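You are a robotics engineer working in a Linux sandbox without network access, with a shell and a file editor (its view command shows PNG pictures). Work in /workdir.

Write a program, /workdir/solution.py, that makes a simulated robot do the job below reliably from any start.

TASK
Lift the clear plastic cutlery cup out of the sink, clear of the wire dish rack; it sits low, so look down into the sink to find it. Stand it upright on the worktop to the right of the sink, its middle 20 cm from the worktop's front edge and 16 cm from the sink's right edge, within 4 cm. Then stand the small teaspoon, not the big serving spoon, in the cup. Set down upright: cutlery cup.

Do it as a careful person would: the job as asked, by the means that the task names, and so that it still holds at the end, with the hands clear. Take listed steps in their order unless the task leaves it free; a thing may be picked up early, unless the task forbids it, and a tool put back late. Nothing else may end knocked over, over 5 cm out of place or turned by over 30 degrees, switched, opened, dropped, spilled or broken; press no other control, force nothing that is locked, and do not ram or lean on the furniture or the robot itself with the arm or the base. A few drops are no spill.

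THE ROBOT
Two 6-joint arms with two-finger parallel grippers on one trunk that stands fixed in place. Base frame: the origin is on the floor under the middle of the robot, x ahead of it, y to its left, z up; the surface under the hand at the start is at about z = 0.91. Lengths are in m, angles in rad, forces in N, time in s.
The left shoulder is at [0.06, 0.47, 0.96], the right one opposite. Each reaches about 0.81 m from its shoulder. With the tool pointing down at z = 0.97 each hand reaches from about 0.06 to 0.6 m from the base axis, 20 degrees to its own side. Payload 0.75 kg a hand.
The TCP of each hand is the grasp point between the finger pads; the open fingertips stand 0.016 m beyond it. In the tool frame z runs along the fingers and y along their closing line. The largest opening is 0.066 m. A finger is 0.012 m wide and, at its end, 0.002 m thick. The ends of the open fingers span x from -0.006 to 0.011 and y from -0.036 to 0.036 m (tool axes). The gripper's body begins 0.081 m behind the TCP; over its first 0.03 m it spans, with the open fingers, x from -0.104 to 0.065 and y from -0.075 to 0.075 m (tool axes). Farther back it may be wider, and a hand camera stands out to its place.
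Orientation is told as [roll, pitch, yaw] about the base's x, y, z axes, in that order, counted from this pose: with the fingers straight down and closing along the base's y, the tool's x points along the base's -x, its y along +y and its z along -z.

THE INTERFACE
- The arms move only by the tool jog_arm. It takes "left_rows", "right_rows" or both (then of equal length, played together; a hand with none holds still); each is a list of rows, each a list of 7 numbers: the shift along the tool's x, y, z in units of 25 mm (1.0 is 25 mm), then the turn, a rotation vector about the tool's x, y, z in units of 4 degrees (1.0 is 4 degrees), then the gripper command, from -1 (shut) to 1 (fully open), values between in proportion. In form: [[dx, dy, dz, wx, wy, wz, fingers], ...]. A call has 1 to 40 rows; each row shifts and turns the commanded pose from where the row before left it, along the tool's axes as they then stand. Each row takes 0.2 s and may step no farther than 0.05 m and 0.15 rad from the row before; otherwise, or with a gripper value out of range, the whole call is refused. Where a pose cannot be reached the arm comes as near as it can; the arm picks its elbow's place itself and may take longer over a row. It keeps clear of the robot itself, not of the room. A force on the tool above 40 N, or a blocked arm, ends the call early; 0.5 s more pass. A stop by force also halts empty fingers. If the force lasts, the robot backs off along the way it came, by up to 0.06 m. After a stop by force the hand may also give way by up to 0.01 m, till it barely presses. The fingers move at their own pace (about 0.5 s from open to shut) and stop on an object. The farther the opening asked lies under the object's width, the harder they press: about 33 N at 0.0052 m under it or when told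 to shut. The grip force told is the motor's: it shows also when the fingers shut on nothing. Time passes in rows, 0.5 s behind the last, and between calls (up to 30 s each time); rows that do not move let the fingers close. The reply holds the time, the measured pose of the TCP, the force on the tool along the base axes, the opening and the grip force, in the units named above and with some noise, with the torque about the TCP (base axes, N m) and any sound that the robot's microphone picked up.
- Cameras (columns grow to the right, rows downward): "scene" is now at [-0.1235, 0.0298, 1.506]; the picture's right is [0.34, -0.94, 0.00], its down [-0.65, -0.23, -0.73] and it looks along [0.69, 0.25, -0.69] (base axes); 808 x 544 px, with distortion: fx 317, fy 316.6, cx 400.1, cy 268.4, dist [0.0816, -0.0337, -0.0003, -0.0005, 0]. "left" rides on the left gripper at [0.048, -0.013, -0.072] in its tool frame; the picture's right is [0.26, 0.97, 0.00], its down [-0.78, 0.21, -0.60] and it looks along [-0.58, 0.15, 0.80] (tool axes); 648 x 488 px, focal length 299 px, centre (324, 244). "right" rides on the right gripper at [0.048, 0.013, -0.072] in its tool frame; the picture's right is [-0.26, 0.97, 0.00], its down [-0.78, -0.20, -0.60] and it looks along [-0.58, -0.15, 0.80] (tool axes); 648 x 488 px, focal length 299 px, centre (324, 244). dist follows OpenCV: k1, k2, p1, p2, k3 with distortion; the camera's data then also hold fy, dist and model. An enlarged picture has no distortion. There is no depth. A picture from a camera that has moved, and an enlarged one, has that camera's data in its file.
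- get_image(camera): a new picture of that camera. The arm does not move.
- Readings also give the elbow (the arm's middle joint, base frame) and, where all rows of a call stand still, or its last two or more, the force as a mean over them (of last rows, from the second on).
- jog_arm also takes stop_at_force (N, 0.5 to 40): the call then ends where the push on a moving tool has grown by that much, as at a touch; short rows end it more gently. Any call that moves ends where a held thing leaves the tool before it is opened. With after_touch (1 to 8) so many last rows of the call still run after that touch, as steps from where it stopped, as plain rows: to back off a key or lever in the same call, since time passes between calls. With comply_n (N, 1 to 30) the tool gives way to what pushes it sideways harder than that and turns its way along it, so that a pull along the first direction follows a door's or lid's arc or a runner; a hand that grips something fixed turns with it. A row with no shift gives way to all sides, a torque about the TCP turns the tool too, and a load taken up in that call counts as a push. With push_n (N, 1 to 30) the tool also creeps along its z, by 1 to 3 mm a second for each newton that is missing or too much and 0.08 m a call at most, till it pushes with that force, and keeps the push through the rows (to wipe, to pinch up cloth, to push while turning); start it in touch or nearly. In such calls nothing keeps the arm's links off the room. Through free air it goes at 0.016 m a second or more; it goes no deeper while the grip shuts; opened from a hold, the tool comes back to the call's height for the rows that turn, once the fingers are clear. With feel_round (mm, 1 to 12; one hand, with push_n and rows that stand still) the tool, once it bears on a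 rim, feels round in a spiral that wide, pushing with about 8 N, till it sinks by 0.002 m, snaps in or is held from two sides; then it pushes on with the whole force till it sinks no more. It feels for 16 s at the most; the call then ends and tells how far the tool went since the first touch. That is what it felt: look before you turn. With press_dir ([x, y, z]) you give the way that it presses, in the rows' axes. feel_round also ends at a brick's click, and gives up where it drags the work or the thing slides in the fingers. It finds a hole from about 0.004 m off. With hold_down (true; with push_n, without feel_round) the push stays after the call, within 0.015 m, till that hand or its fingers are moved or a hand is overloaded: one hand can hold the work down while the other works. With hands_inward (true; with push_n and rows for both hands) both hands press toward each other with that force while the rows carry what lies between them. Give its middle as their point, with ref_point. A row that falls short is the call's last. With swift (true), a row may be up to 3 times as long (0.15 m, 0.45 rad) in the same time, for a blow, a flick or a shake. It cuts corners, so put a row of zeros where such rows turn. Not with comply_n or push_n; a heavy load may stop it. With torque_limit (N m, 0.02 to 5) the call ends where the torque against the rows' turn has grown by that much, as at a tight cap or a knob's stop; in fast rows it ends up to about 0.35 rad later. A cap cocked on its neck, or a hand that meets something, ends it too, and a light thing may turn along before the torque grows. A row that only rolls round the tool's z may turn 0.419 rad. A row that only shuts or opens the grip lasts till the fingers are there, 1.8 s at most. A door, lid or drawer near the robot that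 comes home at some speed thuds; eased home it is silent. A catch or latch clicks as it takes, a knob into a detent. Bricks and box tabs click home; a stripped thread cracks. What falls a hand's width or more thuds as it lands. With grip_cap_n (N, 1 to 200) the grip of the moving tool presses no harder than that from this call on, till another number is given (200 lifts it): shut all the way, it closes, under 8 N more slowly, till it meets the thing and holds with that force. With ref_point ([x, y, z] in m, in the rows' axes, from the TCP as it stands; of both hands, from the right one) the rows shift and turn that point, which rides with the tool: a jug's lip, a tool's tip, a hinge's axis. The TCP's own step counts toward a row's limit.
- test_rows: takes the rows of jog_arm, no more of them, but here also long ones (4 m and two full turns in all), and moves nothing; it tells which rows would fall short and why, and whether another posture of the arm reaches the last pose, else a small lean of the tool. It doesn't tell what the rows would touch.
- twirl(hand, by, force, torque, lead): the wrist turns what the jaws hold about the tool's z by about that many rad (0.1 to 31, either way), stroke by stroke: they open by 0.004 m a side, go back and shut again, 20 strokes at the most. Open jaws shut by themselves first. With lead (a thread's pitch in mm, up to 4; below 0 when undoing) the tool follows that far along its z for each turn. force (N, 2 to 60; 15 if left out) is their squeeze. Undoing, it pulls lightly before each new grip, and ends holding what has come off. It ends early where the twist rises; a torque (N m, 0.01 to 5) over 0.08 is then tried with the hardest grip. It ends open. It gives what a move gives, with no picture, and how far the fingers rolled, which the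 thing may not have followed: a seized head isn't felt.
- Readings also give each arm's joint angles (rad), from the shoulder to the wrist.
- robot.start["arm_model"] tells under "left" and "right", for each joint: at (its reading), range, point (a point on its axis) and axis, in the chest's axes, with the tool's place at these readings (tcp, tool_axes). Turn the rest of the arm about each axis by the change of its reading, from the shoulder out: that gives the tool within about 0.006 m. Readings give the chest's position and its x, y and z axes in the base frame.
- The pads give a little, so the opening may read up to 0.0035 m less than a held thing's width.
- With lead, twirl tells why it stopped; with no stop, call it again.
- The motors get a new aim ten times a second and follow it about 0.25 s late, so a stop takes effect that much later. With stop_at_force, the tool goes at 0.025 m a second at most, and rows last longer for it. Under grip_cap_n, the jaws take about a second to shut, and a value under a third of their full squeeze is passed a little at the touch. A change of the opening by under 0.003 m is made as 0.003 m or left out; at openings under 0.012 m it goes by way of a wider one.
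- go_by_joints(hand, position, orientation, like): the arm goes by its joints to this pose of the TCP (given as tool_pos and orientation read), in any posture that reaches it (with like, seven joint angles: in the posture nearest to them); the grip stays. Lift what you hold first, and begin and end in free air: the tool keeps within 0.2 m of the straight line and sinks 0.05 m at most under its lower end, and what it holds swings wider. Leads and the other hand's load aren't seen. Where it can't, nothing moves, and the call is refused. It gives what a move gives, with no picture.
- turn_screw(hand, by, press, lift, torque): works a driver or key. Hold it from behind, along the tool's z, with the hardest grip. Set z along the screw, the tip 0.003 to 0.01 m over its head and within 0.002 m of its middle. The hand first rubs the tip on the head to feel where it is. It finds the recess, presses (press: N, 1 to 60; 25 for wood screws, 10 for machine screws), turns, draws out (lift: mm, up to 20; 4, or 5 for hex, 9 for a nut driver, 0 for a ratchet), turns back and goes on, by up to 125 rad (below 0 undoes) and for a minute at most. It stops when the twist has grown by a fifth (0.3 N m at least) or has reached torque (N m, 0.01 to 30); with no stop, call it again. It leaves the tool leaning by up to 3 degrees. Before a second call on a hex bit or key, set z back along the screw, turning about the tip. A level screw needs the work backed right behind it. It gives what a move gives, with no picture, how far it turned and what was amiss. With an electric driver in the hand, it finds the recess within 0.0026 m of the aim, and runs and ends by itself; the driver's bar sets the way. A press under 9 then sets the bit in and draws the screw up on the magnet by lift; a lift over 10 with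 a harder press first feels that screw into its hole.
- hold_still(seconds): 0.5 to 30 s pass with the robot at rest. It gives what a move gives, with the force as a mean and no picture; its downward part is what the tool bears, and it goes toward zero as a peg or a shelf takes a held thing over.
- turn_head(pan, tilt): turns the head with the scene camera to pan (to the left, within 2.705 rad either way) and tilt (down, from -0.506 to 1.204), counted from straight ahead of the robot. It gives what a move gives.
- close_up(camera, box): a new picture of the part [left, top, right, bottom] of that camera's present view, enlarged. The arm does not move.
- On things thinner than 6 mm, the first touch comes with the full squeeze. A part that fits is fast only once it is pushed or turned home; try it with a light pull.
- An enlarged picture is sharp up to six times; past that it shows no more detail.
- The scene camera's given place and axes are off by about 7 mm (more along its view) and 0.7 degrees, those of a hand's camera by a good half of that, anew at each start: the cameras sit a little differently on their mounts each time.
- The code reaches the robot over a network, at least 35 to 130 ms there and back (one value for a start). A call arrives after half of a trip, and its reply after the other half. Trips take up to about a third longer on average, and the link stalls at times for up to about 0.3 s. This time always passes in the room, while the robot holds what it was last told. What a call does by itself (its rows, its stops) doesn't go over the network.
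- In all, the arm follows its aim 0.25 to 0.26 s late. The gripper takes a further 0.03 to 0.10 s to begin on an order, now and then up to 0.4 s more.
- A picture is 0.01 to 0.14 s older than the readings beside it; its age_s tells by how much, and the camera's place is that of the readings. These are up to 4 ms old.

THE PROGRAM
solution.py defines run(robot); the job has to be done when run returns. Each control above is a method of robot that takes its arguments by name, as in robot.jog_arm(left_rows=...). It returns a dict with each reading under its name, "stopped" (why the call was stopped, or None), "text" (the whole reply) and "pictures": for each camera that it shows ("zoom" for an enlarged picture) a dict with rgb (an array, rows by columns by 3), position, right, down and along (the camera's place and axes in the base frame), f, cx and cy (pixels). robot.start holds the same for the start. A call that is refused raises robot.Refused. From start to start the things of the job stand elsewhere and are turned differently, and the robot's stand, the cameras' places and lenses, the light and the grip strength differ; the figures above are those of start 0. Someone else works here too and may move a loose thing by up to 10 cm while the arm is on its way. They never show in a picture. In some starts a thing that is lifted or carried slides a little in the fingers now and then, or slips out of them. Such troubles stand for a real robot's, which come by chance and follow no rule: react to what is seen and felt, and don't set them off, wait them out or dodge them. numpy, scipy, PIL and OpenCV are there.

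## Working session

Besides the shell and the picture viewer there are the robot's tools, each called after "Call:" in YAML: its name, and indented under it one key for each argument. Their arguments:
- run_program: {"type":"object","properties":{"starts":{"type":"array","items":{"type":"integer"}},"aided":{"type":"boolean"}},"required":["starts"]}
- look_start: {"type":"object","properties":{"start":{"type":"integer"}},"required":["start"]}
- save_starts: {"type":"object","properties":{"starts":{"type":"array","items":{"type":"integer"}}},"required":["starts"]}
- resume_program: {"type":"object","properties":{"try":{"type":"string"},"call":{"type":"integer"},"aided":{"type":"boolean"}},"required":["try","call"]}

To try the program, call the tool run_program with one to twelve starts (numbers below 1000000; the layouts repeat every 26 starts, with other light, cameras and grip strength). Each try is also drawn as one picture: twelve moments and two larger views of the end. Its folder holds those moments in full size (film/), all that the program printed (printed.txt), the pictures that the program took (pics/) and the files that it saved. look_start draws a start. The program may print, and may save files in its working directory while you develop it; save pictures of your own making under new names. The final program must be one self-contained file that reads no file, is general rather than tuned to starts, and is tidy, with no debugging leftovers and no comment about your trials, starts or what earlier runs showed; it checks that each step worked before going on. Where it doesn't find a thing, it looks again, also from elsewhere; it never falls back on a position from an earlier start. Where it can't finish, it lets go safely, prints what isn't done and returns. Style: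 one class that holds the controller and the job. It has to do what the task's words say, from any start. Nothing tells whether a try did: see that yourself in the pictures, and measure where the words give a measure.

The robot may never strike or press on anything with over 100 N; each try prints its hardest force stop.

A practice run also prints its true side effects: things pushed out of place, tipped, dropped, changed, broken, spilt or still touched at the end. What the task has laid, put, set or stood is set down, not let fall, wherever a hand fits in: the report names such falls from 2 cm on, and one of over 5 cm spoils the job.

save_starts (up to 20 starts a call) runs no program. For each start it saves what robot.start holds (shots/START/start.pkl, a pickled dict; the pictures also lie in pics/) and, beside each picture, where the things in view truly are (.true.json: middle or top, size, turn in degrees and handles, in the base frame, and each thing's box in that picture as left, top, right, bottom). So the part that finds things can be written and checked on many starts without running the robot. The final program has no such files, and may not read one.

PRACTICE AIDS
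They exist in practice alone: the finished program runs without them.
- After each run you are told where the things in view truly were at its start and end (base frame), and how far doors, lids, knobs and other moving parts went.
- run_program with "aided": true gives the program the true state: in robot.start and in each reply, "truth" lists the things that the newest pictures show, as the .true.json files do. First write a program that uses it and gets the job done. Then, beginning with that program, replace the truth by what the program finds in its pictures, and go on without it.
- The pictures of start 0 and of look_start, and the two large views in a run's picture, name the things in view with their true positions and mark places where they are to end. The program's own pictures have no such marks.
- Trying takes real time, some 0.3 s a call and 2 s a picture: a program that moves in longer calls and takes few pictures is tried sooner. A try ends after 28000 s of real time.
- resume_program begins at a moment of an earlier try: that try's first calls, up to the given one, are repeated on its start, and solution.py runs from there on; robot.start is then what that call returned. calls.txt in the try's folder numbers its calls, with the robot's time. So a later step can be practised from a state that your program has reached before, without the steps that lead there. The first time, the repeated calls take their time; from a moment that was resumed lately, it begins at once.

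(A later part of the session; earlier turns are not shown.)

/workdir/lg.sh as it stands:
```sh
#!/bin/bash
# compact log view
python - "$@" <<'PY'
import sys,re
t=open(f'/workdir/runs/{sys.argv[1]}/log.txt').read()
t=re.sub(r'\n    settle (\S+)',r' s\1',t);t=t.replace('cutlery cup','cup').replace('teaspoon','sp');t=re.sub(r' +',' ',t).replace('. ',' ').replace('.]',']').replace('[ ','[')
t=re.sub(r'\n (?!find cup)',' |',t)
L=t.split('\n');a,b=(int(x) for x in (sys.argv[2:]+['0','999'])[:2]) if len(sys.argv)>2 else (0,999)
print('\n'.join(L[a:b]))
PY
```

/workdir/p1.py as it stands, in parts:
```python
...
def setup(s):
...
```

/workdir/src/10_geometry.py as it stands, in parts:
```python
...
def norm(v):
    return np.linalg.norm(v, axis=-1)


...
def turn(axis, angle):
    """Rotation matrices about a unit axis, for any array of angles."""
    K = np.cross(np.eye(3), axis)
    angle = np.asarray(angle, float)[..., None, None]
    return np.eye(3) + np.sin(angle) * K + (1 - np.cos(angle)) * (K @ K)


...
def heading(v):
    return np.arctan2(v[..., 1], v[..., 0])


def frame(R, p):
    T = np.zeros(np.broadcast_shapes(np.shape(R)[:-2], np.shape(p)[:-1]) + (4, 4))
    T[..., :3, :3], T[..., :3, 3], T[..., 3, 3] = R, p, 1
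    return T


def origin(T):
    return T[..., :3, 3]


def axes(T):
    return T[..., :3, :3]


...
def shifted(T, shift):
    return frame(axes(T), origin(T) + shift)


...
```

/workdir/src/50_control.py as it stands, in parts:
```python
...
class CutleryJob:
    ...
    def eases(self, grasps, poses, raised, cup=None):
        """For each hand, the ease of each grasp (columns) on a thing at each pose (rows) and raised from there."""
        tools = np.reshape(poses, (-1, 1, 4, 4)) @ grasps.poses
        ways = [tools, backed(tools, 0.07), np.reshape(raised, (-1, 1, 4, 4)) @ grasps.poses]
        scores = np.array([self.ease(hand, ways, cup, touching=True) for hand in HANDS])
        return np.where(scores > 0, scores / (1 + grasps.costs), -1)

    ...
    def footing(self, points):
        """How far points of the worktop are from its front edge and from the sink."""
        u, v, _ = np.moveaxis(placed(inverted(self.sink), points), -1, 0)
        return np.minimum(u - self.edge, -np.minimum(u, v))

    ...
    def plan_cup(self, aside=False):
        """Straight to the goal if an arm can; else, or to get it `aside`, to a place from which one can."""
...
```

Call:
run_program:
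  starts: [419,421,425,426,430,434,436,438]
  aided: true

```text
start 419: the program ran to its end; ended at 313 s after 194 calls; force stops 0; side effects: none; picture: runs/030_start419/film.png
truly, at the start (base frame, m): cutlery cup middle [0.468, 0.362, 0.709], turned -95.0 degrees; right worktop top [0.58, -0.43, 0.91], turned -90.0 degrees; teaspoon middle [0.316, 0.057, 0.917], turned 109.0 degrees; dishwasher start button middle [0.292, -0.345, 0.771], slid to -0.0 (shut 0.0, open 0.002); serving spoon middle [0.37, -0.758, 0.916], turned -90.0 degrees; side plate middle [0.65, -0.45, 0.92], turned -90.0 degrees
truly, at the end (base frame, m): cutlery cup middle [0.453, 0.104, 0.964], turned -80.0 degrees; right worktop top [0.58, -0.43, 0.91], turned -90.0 degrees; teaspoon middle [0.471, 0.143, 0.976], turned -129.0 degrees; cutlery cup top [0.454, 0.112, 0.914], turned -75.0 degrees; serving spoon middle [0.37, -0.758, 0.916], turned -90.0 degrees; dishwasher start button middle [0.292, -0.345, 0.771], slid to -0.0 (shut 0.0, open 0.002); side plate middle [0.65, -0.45, 0.92], turned -90.0 degrees
truly, parts that move: dishwasher start button slides from 0 (shut) to 2 (open) mm: -0 at the start, -0 to -0 on the way, -0 at the end; dishwasher program dial turns from 0 (shut) to 240 (open) degrees: 0 at the start, 0 to 0 on the way, 0 at the end; dishwasher power button slides from 0 (shut) to 2 (open) mm: -0 at the start, -0 to -0 on the way, -0 at the end; tap lever turns from 0 (shut) to 30 (open) degrees: -0 at the start, -0 to -0 on the way, -0 at the end; disposer button slides from 0 (shut) to 5 (open) mm: -0 at the start, -0 to -0 on the way, -0 at the end; temperature collar turns from 0 (shut) to 90 (open) degrees: -0 at the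 start, -0 to -0 on the way, -0 at the end; tap spout turns from 0 (shut) to 60 (open) degrees: 0 at the start, 0 to 0 on the way, 0 at the end; right sink cupboard door turns from 0 (shut) to 108 (open) degrees: 0 at the start, 0 to 0 on the way, 0 at the end
Setback: the fingers missed the teaspoon
Setback: the teaspoon did not come up

start 421: the program ran to its end; ended at 344 s after 213 calls; force stops 0; side effects: none; picture: runs/030_start421/film.png
truly, at the start (base frame, m): cutlery cup middle [0.468, 0.262, 0.709], turned -95.0 degrees; right worktop top [0.58, -0.53, 0.91], turned -90.0 degrees; teaspoon middle [0.334, -0.06, 0.917], turned -38.0 degrees; cutlery cup top [0.471, 0.269, 0.66], turned -90.0 degrees; dishwasher power button middle [0.292, -0.105, 0.771], slid to -0.0 (shut 0.0, open 0.002); dishwasher program dial middle [0.283, -0.165, 0.777], turned to 0.0 degrees (shut 0.0, open 240.0); green mug middle [0.601, -0.146, 0.955], turned -120.0 degrees
truly, at the end (base frame, m): cutlery cup middle [0.464, 0.007, 0.964], turned -5.0 degrees; right worktop top [0.58, -0.53, 0.91], turned -90.0 degrees; teaspoon middle [0.444, -0.015, 0.978], turned 80.0 degrees; cutlery cup top [0.456, 0.01, 0.914], turned -1.0 degrees; dishwasher start button middle [0.292, -0.445, 0.771], slid to -0.0 (shut 0.0, open 0.002); serving spoon middle [0.37, -0.858, 0.916], turned -90.0 degrees; side plate middle [0.65, -0.55, 0.92], turned -90.0 degrees
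truly, parts that move: dishwasher power button slides from 0 (shut) to 2 (open) mm: -0 at the start, -0 to -0 on the way, -0 at the end; dishwasher program dial turns from 0 (shut) to 240 (open) degrees: 0 at the start, 0 to 0 on the way, 0 at the end; dishwasher start button slides from 0 (shut) to 2 (open) mm: -0 at the start, -0 to -0 on the way, -0 at the end; disposer button slides from 0 (shut) to 5 (open) mm: -0 at the start, -0 to -0 on the way, -0 at the end; tap lever turns from 0 (shut) to 30 (open) degrees: -0 at the start, -0 to -0 on the way, -0 at the end; right sink cupboard door turns from 0 (shut) to 108 (open) degrees: 0 at the start, 0 to 0 on the way, 0 at the end
Setback: the teaspoon did not come up

start 425: the program ran to its end; ended at 500 s after 338 calls; force stops 0; side effects: none; picture: runs/030_start425/film.png
truly, at the start (base frame, m): cutlery cup middle [0.518, 0.312, 0.709], turned -95.0 degrees; right worktop top [0.63, -0.48, 0.91], turned -90.0 degrees; teaspoon middle [0.468, -0.115, 0.917], turned -68.0 degrees; cutlery cup top [0.521, 0.319, 0.66], turned -90.0 degrees; dishwasher start button middle [0.342, -0.395, 0.771], slid to -0.0 (shut 0.0, open 0.002); dish brush middle [0.596, 0.373, 0.722], turned -89.0 degrees
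truly, at the end (base frame, m): cutlery cup middle [0.498, 0.061, 0.964], turned -22.0 degrees; right worktop top [0.63, -0.48, 0.91], turned -90.0 degrees; teaspoon middle [0.514, 0.077, 0.971], turned -165.0 degrees; serving spoon middle [0.42, -0.808, 0.916], turned -90.0 degrees; dishwasher start button middle [0.342, -0.395, 0.771], slid to -0.0 (shut 0.0, open 0.002)
truly, parts that move: dishwasher start button slides from 0 (shut) to 2 (open) mm: -0 at the start, -0 to -0 on the way, -0 at the end; dishwasher program dial turns from 0 (shut) to 240 (open) degrees: 0 at the start, 0 to 0 on the way, 0 at the end; dishwasher power button slides from 0 (shut) to 2 (open) mm: -0 at the start, -0 to -0 on the way, -0 at the end; disposer button slides from 0 (shut) to 5 (open) mm: -0 at the start, -0 to -0 on the way, -0 at the end; tap lever turns from 0 (shut) to 30 (open) degrees: -0 at the start, -0 to -0 on the way, -0 at the end; temperature collar turns from 0 (shut) to 90 (open) degrees: -0 at the start, -0 to -0 on the way, -0 at the end; right sink cupboard door turns from 0 (shut) to 108 (open) degrees: 0 at the start, 0 to 0 on the way, 0 at the end
Setback: the teaspoon did not come up
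Setback: the cutlery cup is no longer where it was

start 426: the program ran to its end; ended at 320 s after 202 calls; force stops 0; side effects: none; picture: runs/030_start426/film.png
truly, at the start (base frame, m): cutlery cup middle [0.568, 0.362, 0.709], turned -95.0 degrees; teaspoon middle [0.512, -0.11, 0.917], turned 15.0 degrees; dishwasher program dial middle [0.383, -0.065, 0.777], turned to 0.0 degrees (shut 0.0, open 240.0); dishwasher power button middle [0.392, -0.005, 0.771], slid to -0.0 (shut 0.0, open 0.002); green mug middle [0.701, -0.046, 0.955], turned -120.0 degrees
truly, at the end (base frame, m): cutlery cup middle [0.559, 0.102, 0.964], turned -30.0 degrees; right worktop top [0.68, -0.43, 0.91], turned -90.0 degrees; teaspoon middle [0.522, 0.099, 0.973], turned 29.0 degrees; cutlery cup top [0.554, 0.107, 0.914], turned -25.0 degrees; serving spoon middle [0.47, -0.758, 0.916], turned -90.0 degrees
truly, parts that move: dishwasher program dial turns from 0 (shut) to 240 (open) degrees: 0 at the start, 0 to 0 on the way, 0 at the end; dishwasher power button slides from 0 (shut) to 2 (open) mm: -0 at the start, -0 to -0 on the way, -0 at the end; dishwasher start button slides from 0 (shut) to 2 (open) mm: -0 at the start, -0 to -0 on the way, -0 at the end; disposer button slides from 0 (shut) to 5 (open) mm: -0 at the start, -0 to -0 on the way, -0 at the end; tap lever turns from 0 (shut) to 30 (open) degrees: -0 at the start, -0 to -0 on the way, -0 at the end; right sink cupboard door turns from 0 (shut) to 108 (open) degrees: 0 at the start, 0 to 0 on the way, 0 at the end

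start 430: the program ran to its end; ended at 221 s after 136 calls; force stops 0; side effects: none; picture: runs/030_start430/film.png
truly, at the start (base frame, m): cutlery cup middle [0.468, 0.362, 0.709], turned -95.0 degrees; right worktop top [0.58, -0.43, 0.91], turned -90.0 degrees; teaspoon middle [0.3, -0.143, 0.917], turned 63.0 degrees; cutlery cup top [0.471, 0.369, 0.66], turned -90.0 degrees; dishwasher start button middle [0.292, -0.345, 0.771], slid to -0.0 (shut 0.0, open 0.002); serving spoon middle [0.37, -0.758, 0.916], turned -90.0 degrees; side plate middle [0.65, -0.45, 0.92], turned -90.0 degrees; dish brush middle [0.546, 0.423, 0.722], turned -89.0 degrees
truly, at the end (base frame, m): cutlery cup middle [0.45, 0.104, 0.964], turned -80.0 degrees; right worktop top [0.58, -0.43, 0.91], turned -90.0 degrees; teaspoon middle [0.448, 0.081, 0.981], turned 93.0 degrees; cutlery cup top [0.451, 0.112, 0.914], turned -75.0 degrees; serving spoon middle [0.37, -0.758, 0.916], turned -90.0 degrees; dishwasher start button middle [0.292, -0.345, 0.771], slid to -0.0 (shut 0.0, open 0.002); side plate middle [0.65, -0.45, 0.92], turned -90.0 degrees
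truly, parts that move: dishwasher start button slides from 0 (shut) to 2 (open) mm: -0 at the start, -0 to -0 on the way, -0 at the end; dishwasher program dial turns from 0 (shut) to 240 (open) degrees: 0 at the start, 0 to 0 on the way, 0 at the end; dishwasher power button slides from 0 (shut) to 2 (open) mm: -0 at the start, -0 to -0 on the way, -0 at the end; disposer button slides from 0 (shut) to 5 (open) mm: -0 at the start, -0 to -0 on the way, -0 at the end; tap lever turns from 0 (shut) to 30 (open) degrees: -0 at the start, -0 to -0 on the way, -0 at the end; temperature collar turns from 0 (shut) to 90 (open) degrees: -0 at the start, -0 to -0 on the way, -0 at the end; tap spout turns from 0 (shut) to 60 (open) degrees: 0 at the start, 0 to 0 on the way, 0 at the end; right sink cupboard door turns from 0 (shut) to 108 (open) degrees: 0 at the start, 0 to 0 on the way, 0 at the end

start 434: the program ran to its end; ended at 382 s after 232 calls; force stops 0; side effects: none; picture: runs/030_start434/film.png
truly, at the start (base frame, m): cutlery cup middle [0.568, 0.262, 0.709], turned -95.0 degrees; teaspoon middle [0.55, -0.114, 0.917], turned -170.0 degrees; dishwasher program dial middle [0.383, -0.165, 0.777], turned to 0.0 degrees (shut 0.0, open 240.0); dishwasher power button middle [0.392, -0.105, 0.771], slid to -0.0 (shut 0.0, open 0.002)
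truly, at the end (base frame, m): cutlery cup middle [0.561, 0.006, 0.964], turned -20.0 degrees; right worktop top [0.68, -0.53, 0.91], turned -90.0 degrees; teaspoon middle [0.584, 0.03, 0.978], turned -165.0 degrees; dishwasher start button middle [0.392, -0.445, 0.771], slid to -0.0 (shut 0.0, open 0.002); serving spoon middle [0.47, -0.858, 0.916], turned -90.0 degrees
truly, parts that move: dishwasher program dial turns from 0 (shut) to 240 (open) degrees: 0 at the start, 0 to 0 on the way, 0 at the end; dishwasher power button slides from 0 (shut) to 2 (open) mm: -0 at the start, -0 to -0 on the way, -0 at the end; dishwasher start button slides from 0 (shut) to 2 (open) mm: -0 at the start, -0 to -0 on the way, -0 at the end; disposer button slides from 0 (shut) to 5 (open) mm: -0 at the start, -0 to -0 on the way, -0 at the end; tap lever turns from 0 (shut) to 30 (open) degrees: -0 at the start, -0 to -0 on the way, -0 at the end; right sink cupboard door turns from 0 (shut) to 108 (open) degrees: 0 at the start, 0 to 0 on the way, 0 at the end
Setback: the fingers missed the teaspoon

start 436: the program ran to its end; ended at 310 s after 183 calls; force stops 0; side effects: none; picture: runs/030_start436/film.png
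truly, at the start (base frame, m): cutlery cup middle [0.568, 0.262, 0.709], turned -95.0 degrees; right worktop top [0.68, -0.53, 0.91], turned -90.0 degrees; teaspoon middle [0.474, -0.157, 0.917], turned 77.0 degrees; dishwasher power button middle [0.392, -0.105, 0.771], slid to -0.0 (shut 0.0, open 0.002); dishwasher program dial middle [0.383, -0.165, 0.777], turned to 0.0 degrees (shut 0.0, open 240.0); green mug middle [0.701, -0.146, 0.955], turned -120.0 degrees
truly, at the end (base frame, m): cutlery cup middle [0.548, 0.005, 0.964], turned -118.0 degrees; right worktop top [0.68, -0.53, 0.91], turned -90.0 degrees; teaspoon middle [0.581, 0.018, 0.973], turned -157.0 degrees; cutlery cup top [0.553, 0.011, 0.914], turned -113.0 degrees; dishwasher start button middle [0.392, -0.445, 0.771], slid to -0.0 (shut 0.0, open 0.002); serving spoon middle [0.47, -0.858, 0.916], turned -90.0 degrees
truly, parts that move: dishwasher power button slides from 0 (shut) to 2 (open) mm: -0 at the start, -0 to -0 on the way, -0 at the end; dishwasher program dial turns from 0 (shut) to 240 (open) degrees: 0 at the start, 0 to 0 on the way, 0 at the end; dishwasher start button slides from 0 (shut) to 2 (open) mm: -0 at the start, -0 to -0 on the way, -0 at the end; disposer button slides from 0 (shut) to 5 (open) mm: -0 at the start, -0 to -0 on the way, -0 at the end; tap lever turns from 0 (shut) to 30 (open) degrees: -0 at the start, -0 to -0 on the way, -0 at the end; right sink cupboard door turns from 0 (shut) to 108 (open) degrees: 0 at the start, 0 to 0 on the way, 0 at the end
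Setback: the cutlery cup is no longer where it was

start 438: the program ran to its end; ended at 421 s after 230 calls; force stops 0; side effects: none; picture: runs/030_start438/film.png
truly, at the start (base frame, m): cutlery cup middle [0.568, 0.262, 0.709], turned -95.0 degrees; right worktop top [0.68, -0.53, 0.91], turned -90.0 degrees; teaspoon middle [0.537, -0.138, 0.917], turned -15.0 degrees; dishwasher power button middle [0.392, -0.105, 0.771], slid to -0.0 (shut 0.0, open 0.002); dishwasher program dial middle [0.383, -0.165, 0.777], turned to 0.0 degrees (shut 0.0, open 240.0)
truly, at the end (base frame, m): cutlery cup middle [0.606, 0.013, 0.964], turned -111.0 degrees; right worktop top [0.68, -0.53, 0.91], turned -90.0 degrees; teaspoon middle [0.517, -0.193, 0.917], turned -23.0 degrees; cutlery cup top [0.611, 0.019, 0.914], turned -107.0 degrees; dishwasher start button middle [0.392, -0.445, 0.771], slid to -0.0 (shut 0.0, open 0.002); serving spoon middle [0.47, -0.858, 0.916], turned -90.0 degrees
truly, parts that move: dishwasher power button slides from 0 (shut) to 2 (open) mm: -0 at the start, -0 to -0 on the way, -0 at the end; dishwasher program dial turns from 0 (shut) to 240 (open) degrees: 0 at the start, 0 to 0 on the way, 0 at the end; dishwasher start button slides from 0 (shut) to 2 (open) mm: -0 at the start, -0 to -0 on the way, -0 at the end; disposer button slides from 0 (shut) to 5 (open) mm: -0 at the start, -0 to -0 on the way, -0 at the end; tap lever turns from 0 (shut) to 30 (open) degrees: -0 at the start, -0 to -0 on the way, -0 at the end; right sink cupboard door turns from 0 (shut) to 108 (open) degrees: 0 at the start, 0 to 0 on the way, 0 at the end
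Setback: the cutlery cup is no longer where it was
Setback: no arm can take the cutlery cup to its place
Setback: no arm can take the cutlery cup to its place
Setback: no arm can take the cutlery cup to its place
Setback: no arm can take the cutlery cup to its place
Setback: no arm can take the cutlery cup to its place
Setback: no arm can take the cutlery cup to its place
Setback: no arm can take the cutlery cup to its place
Setback: no arm can take the cutlery cup to its place
Setback: no arm can take the cutlery cup to its place
Setback: no arm can take the cutlery cup to its place
Setback: no arm can take the cutlery cup to its place
Not done: placing the cutlery cup and standing the teaspoon in it.
```

```bash
cd /workdir
./lg.sh 030_start438 0 14| sed -E 's/ s-?[0-9]\.[0-9]//g' | cut -c1-330; grep -h "DROP\|stands" runs/030_*/log.txt | tr '\n' ' '
cat > p11.py <<'E'
from p1 import *
import sys
def pushes(j,st,base,n,seed):
    r=np.random.default_rng(seed);d=r.uniform(.045,.1,n);a=r.uniform(0,2*np.pi,n);t=np.radians(r.uniform(-25,25,n))
    P=shifted(base@frame(turn(Z,t),0),d[:,None]*turn(Z,a)[...,0])
    return P[(j.footing(origin(P))>.04)&(norm((origin(P)-st)[:,:2]-[.61,-.23])>.1)]
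if __name__=='__main__':
  done=set();tot=[]
  for s in range(26):
    j,st=setup(s);key=tuple(st[:2].round(2))
    if key in done: continue
    done.add(key);j.spoon=None;chain=[]
    for k in range(3):
        p=j.plan_cup();j.cup=p.target;chain.append(p.target)
        if p.final: break
    o=[]
    for base in chain:
        P=pushes(j,st,base,200,s);e=j.eases(j.cup_grasps,P,shifted(P,.035*Z)).max((0,2))
        o.append('%s h%.0f none %.2f low %.2f'%(origin(base)[:2].round(2),np.degrees(heading(axes(base)[:,0])),(e<=0).mean(),(e<.15).mean()))
    print(s,st[:2].round(2),' | '.join(o))
E
python p11.py
```

```text
matches 35 of 9
edges -0.156 [-0.12 -0.121 -0.121 -0.12 -0.12 -0.119]
goal [0.5526 0.0079 0.91 ] t 55
 find cup scene 0.26 [0.599 -0.137 0.91 ] -5 |find sp scene 1.35 0.04 [0.534 -0.146 0.91 ] -17 |sink 0.76 0.74 [0.577 0.268 0.657]
CUP left 0.49 False 14 [0.443 0.069 0.91 ] t 74 |hover 0.77 0.80 [-0 -2 -1 1 0 -0] |shut 0.0013 |held cup 0.54 1.04 [0 -1 1 -1 1 1] |carry 1.00 0 |held cup 0.41 1.04 [-0 -0 -4 -0 1 0] |carry 1.00 0 |down [-1.1 -1.3 -0.2]
 find cup scene 0.46 [0.441 0.067 0.912] 0 |find sp scene 1.36 0.04 [0.534 -0.146 0.91 ] -17
CUP left 0.81 True 24 [0.553 0.008 0.91 ] t 128 |hover 0.55 0.74 [11 -3 2 -1 -1 -1] |shut 0.0013 |held cup 0.39 0.51 [-7 0 2 -0 2 -0] |carry 1.00 0 |held cup 0.38 0.62 [3 1 -2 -1 0 0] |carry 1.00 0 |down [-1.5 -1.4 2.8]
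 find cup scene 0.46 [0.544 0.005 0.911] -20 |find sp scene 1.35 0.04 [0.534 -0.146 0.91 ] -17
SPOON right 0.62 False 88 [[0.259, 0.234, -0.937], [0.007, -0.002, 0.02]] [0.531 -0.182 0.91 ] t 180 |hover 1.32 0.91 [8 4 -1 -2 1 1] |table [0.9 0 1.5] |shut 0.0040 |carry 1.00 0 |down [-1.1 2.4 0.2]
 find cup scene 0.46 [0.544 0.005 0.912] -20 |find sp scene 1.54 0.01 [0.521 -0.19 0.911] -11
SPOON right 0.53 True 8 [[0.259, 0.0, -0.966], [-0.04, 0.0, 0.018]] [0.549 0.021 0.983] t 267 |hover 1.42 1.00 [0 1 0 -15 -0 -0] |table [-0.3 1.7 0.9] |shut 0.0069 |carry 0.65 42 |cup below 0.04 0.94 [3 6 0 0 -0 -1]
SETBACK the cup is no longer where it was |down [0.1 2.1 6 ]
 find cup scene 0.40 [0.613 0.014 0.911] -21 |find sp scene 1.55 0.01 [0.516 -0.202 0.911] -23
SETBACK no arm can take the cup to its place
  stands 0.06 DROP 0.4979048320742678   stands 0.90   stands 0.06 DROP 0.7956725068440587   stands 0.94   stands 0.58   stands 0.58 DROP 0.5577121327545271   stands 0.85 DROP 0.6291017510407901   stands 0.58 DROP 0.3182929942385763   stands 0.54 DROP 0.49455203995767455   stands 1.12 DROP 0.38419371584855044   stands 0.44 0 [0. 0.] [0.34 0.  ] h90 none 0.00 low 0.00 | [ 0.45 -0.09] h50 none 0.00 low 0.00
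2 [ 0.05 -0.05] [0.36 0.01] h-30 none 0.00 low 0.00 | [ 0.5  -0.14] h-140 none 0.00 low 0.00
3 [0.  0.2] [0.45 0.11] h10 none 0.00 low 0.00
5 [0.  0.1] [0.34 0.01] h30 none 0.00 low 0.00 | [0.45 0.01] h80 none 0.00 low 0.00
6 [ 0.  -0.1] [ 0.31 -0.  ] h-30 none 0.00 low 0.00 | [ 0.45 -0.19] h180 none 0.00 low 0.00
7 [0.1 0.1] [0.44 0.07] h0 none 0.00 low 0.00 | [0.55 0.01] h70 none 0.12 low 0.15
9 [0.05 0.15] [0.39 0.03] h30 none 0.00 low 0.00 | [0.5  0.06] h80 none 0.00 low 0.00
10 [0.1 0.2] [0.44 0.08] h30 none 0.00 low 0.00 | [0.55 0.11] h60 none 0.01 low 0.01
15 [0.05 0.05] [0.39 0.02] h30 none 0.00 low 0.00 | [ 0.5  -0.04] h0 none 0.03 low 0.04
16 [0.   0.05] [ 0.34 -0.01] h60 none 0.00 low 0.00 | [ 0.45 -0.04] h100 none 0.00 low 0.00
```

```bash
cd /workdir && ls && ls src && wc -l src/*.py
```

```text
ab.pkl
ba.pkl
ba.py
base.py
build.sh
cand0.pkl
cand1.pkl
cands.pkl
d6.pkl
e1.py
e2.py
e3.py
e4.py
e5.py
e6.py
e7.py
e8.py
e9.py
ed.py
ed1.py
ed2.py
ed3.py
ed4.py
ed5.py
ed6.py
final.sh
fitk.py
force.py
k6.pkl
kin.py
lg.sh
lib.py
mont.py
old
p1.py
p10.py
p11.py
p2.py
p3.py
p4.py
p5.py
p6.py
p7.py
p8.py
p9.py
p9_0.txt
p9_1.txt
pics
runs
sh.py
shm.py
shots
solution.py
src
st.py
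start0
t1.py
t10.py
t11.py
t12.py
t13.py
t14.py
t15.py
t16.py
t17.py
t18.py
t19.py
t2.py
t20.py
t21.py
t22.py
t23.py
t23_0.txt
t23_1.txt
t24.py
t25.py
t26.py
t27.py
t28.py
t29.py
t3.py
t30.py
t30_0.txt
t30_1.txt
t31.py
t32.py
t33.py
t34.py
t35.py
t36.py
t4.py
t5.py
t6.py
t7.py
t8.py
t9.py
tab.py
tab2.py
tidy1.py
tips.py
v
v.png
vis.py
10_geometry.py
20_camera.py
30_shapes.py
40_grasps.py
50_control.py
60_job.py
  198 src/10_geometry.py
  229 src/20_camera.py
  198 src/30_shapes.py
   74 src/40_grasps.py
  412 src/50_control.py
  400 src/60_job.py
 1511 total
```

```bash
cd /workdir && cat final.sh build.sh ed.py && ./final.sh && diff solution.py old/final4.py && echo same
```

```text
#!/bin/bash
# final build: src without the log lines
cd /workdir; python - <<'PY'
import glob,re
t=''.join(open(f).read() for f in sorted(glob.glob('src/*.py')))
t=re.sub(r'\n\ndef log\(\*words\):\n.*\n','',t)
t=''.join(l for l in t.splitlines(True) if not re.match(r'\s*(if min\(lacking\) > 0: )?log\(',l))
assert not re.search(r'(?<!np\.)\blog\(',t)
open('solution.py','w').write(t)
PY
#!/bin/bash
cat src/*.py "$@" > solution.py
def sub(f,a,b):
    f='/workdir/src/'+f;s=open(f).read();assert s.count(a)==1,(f,a,s.count(a));open(f,'w').write(s.replace(a,b))
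def rep(f,start,end,new):
    f='/workdir/src/'+f;s=open(f).read();a=s.index(start);b=s.index(end,a+1);open(f,'w').write(s[:a]+new+s[b:])
same
```

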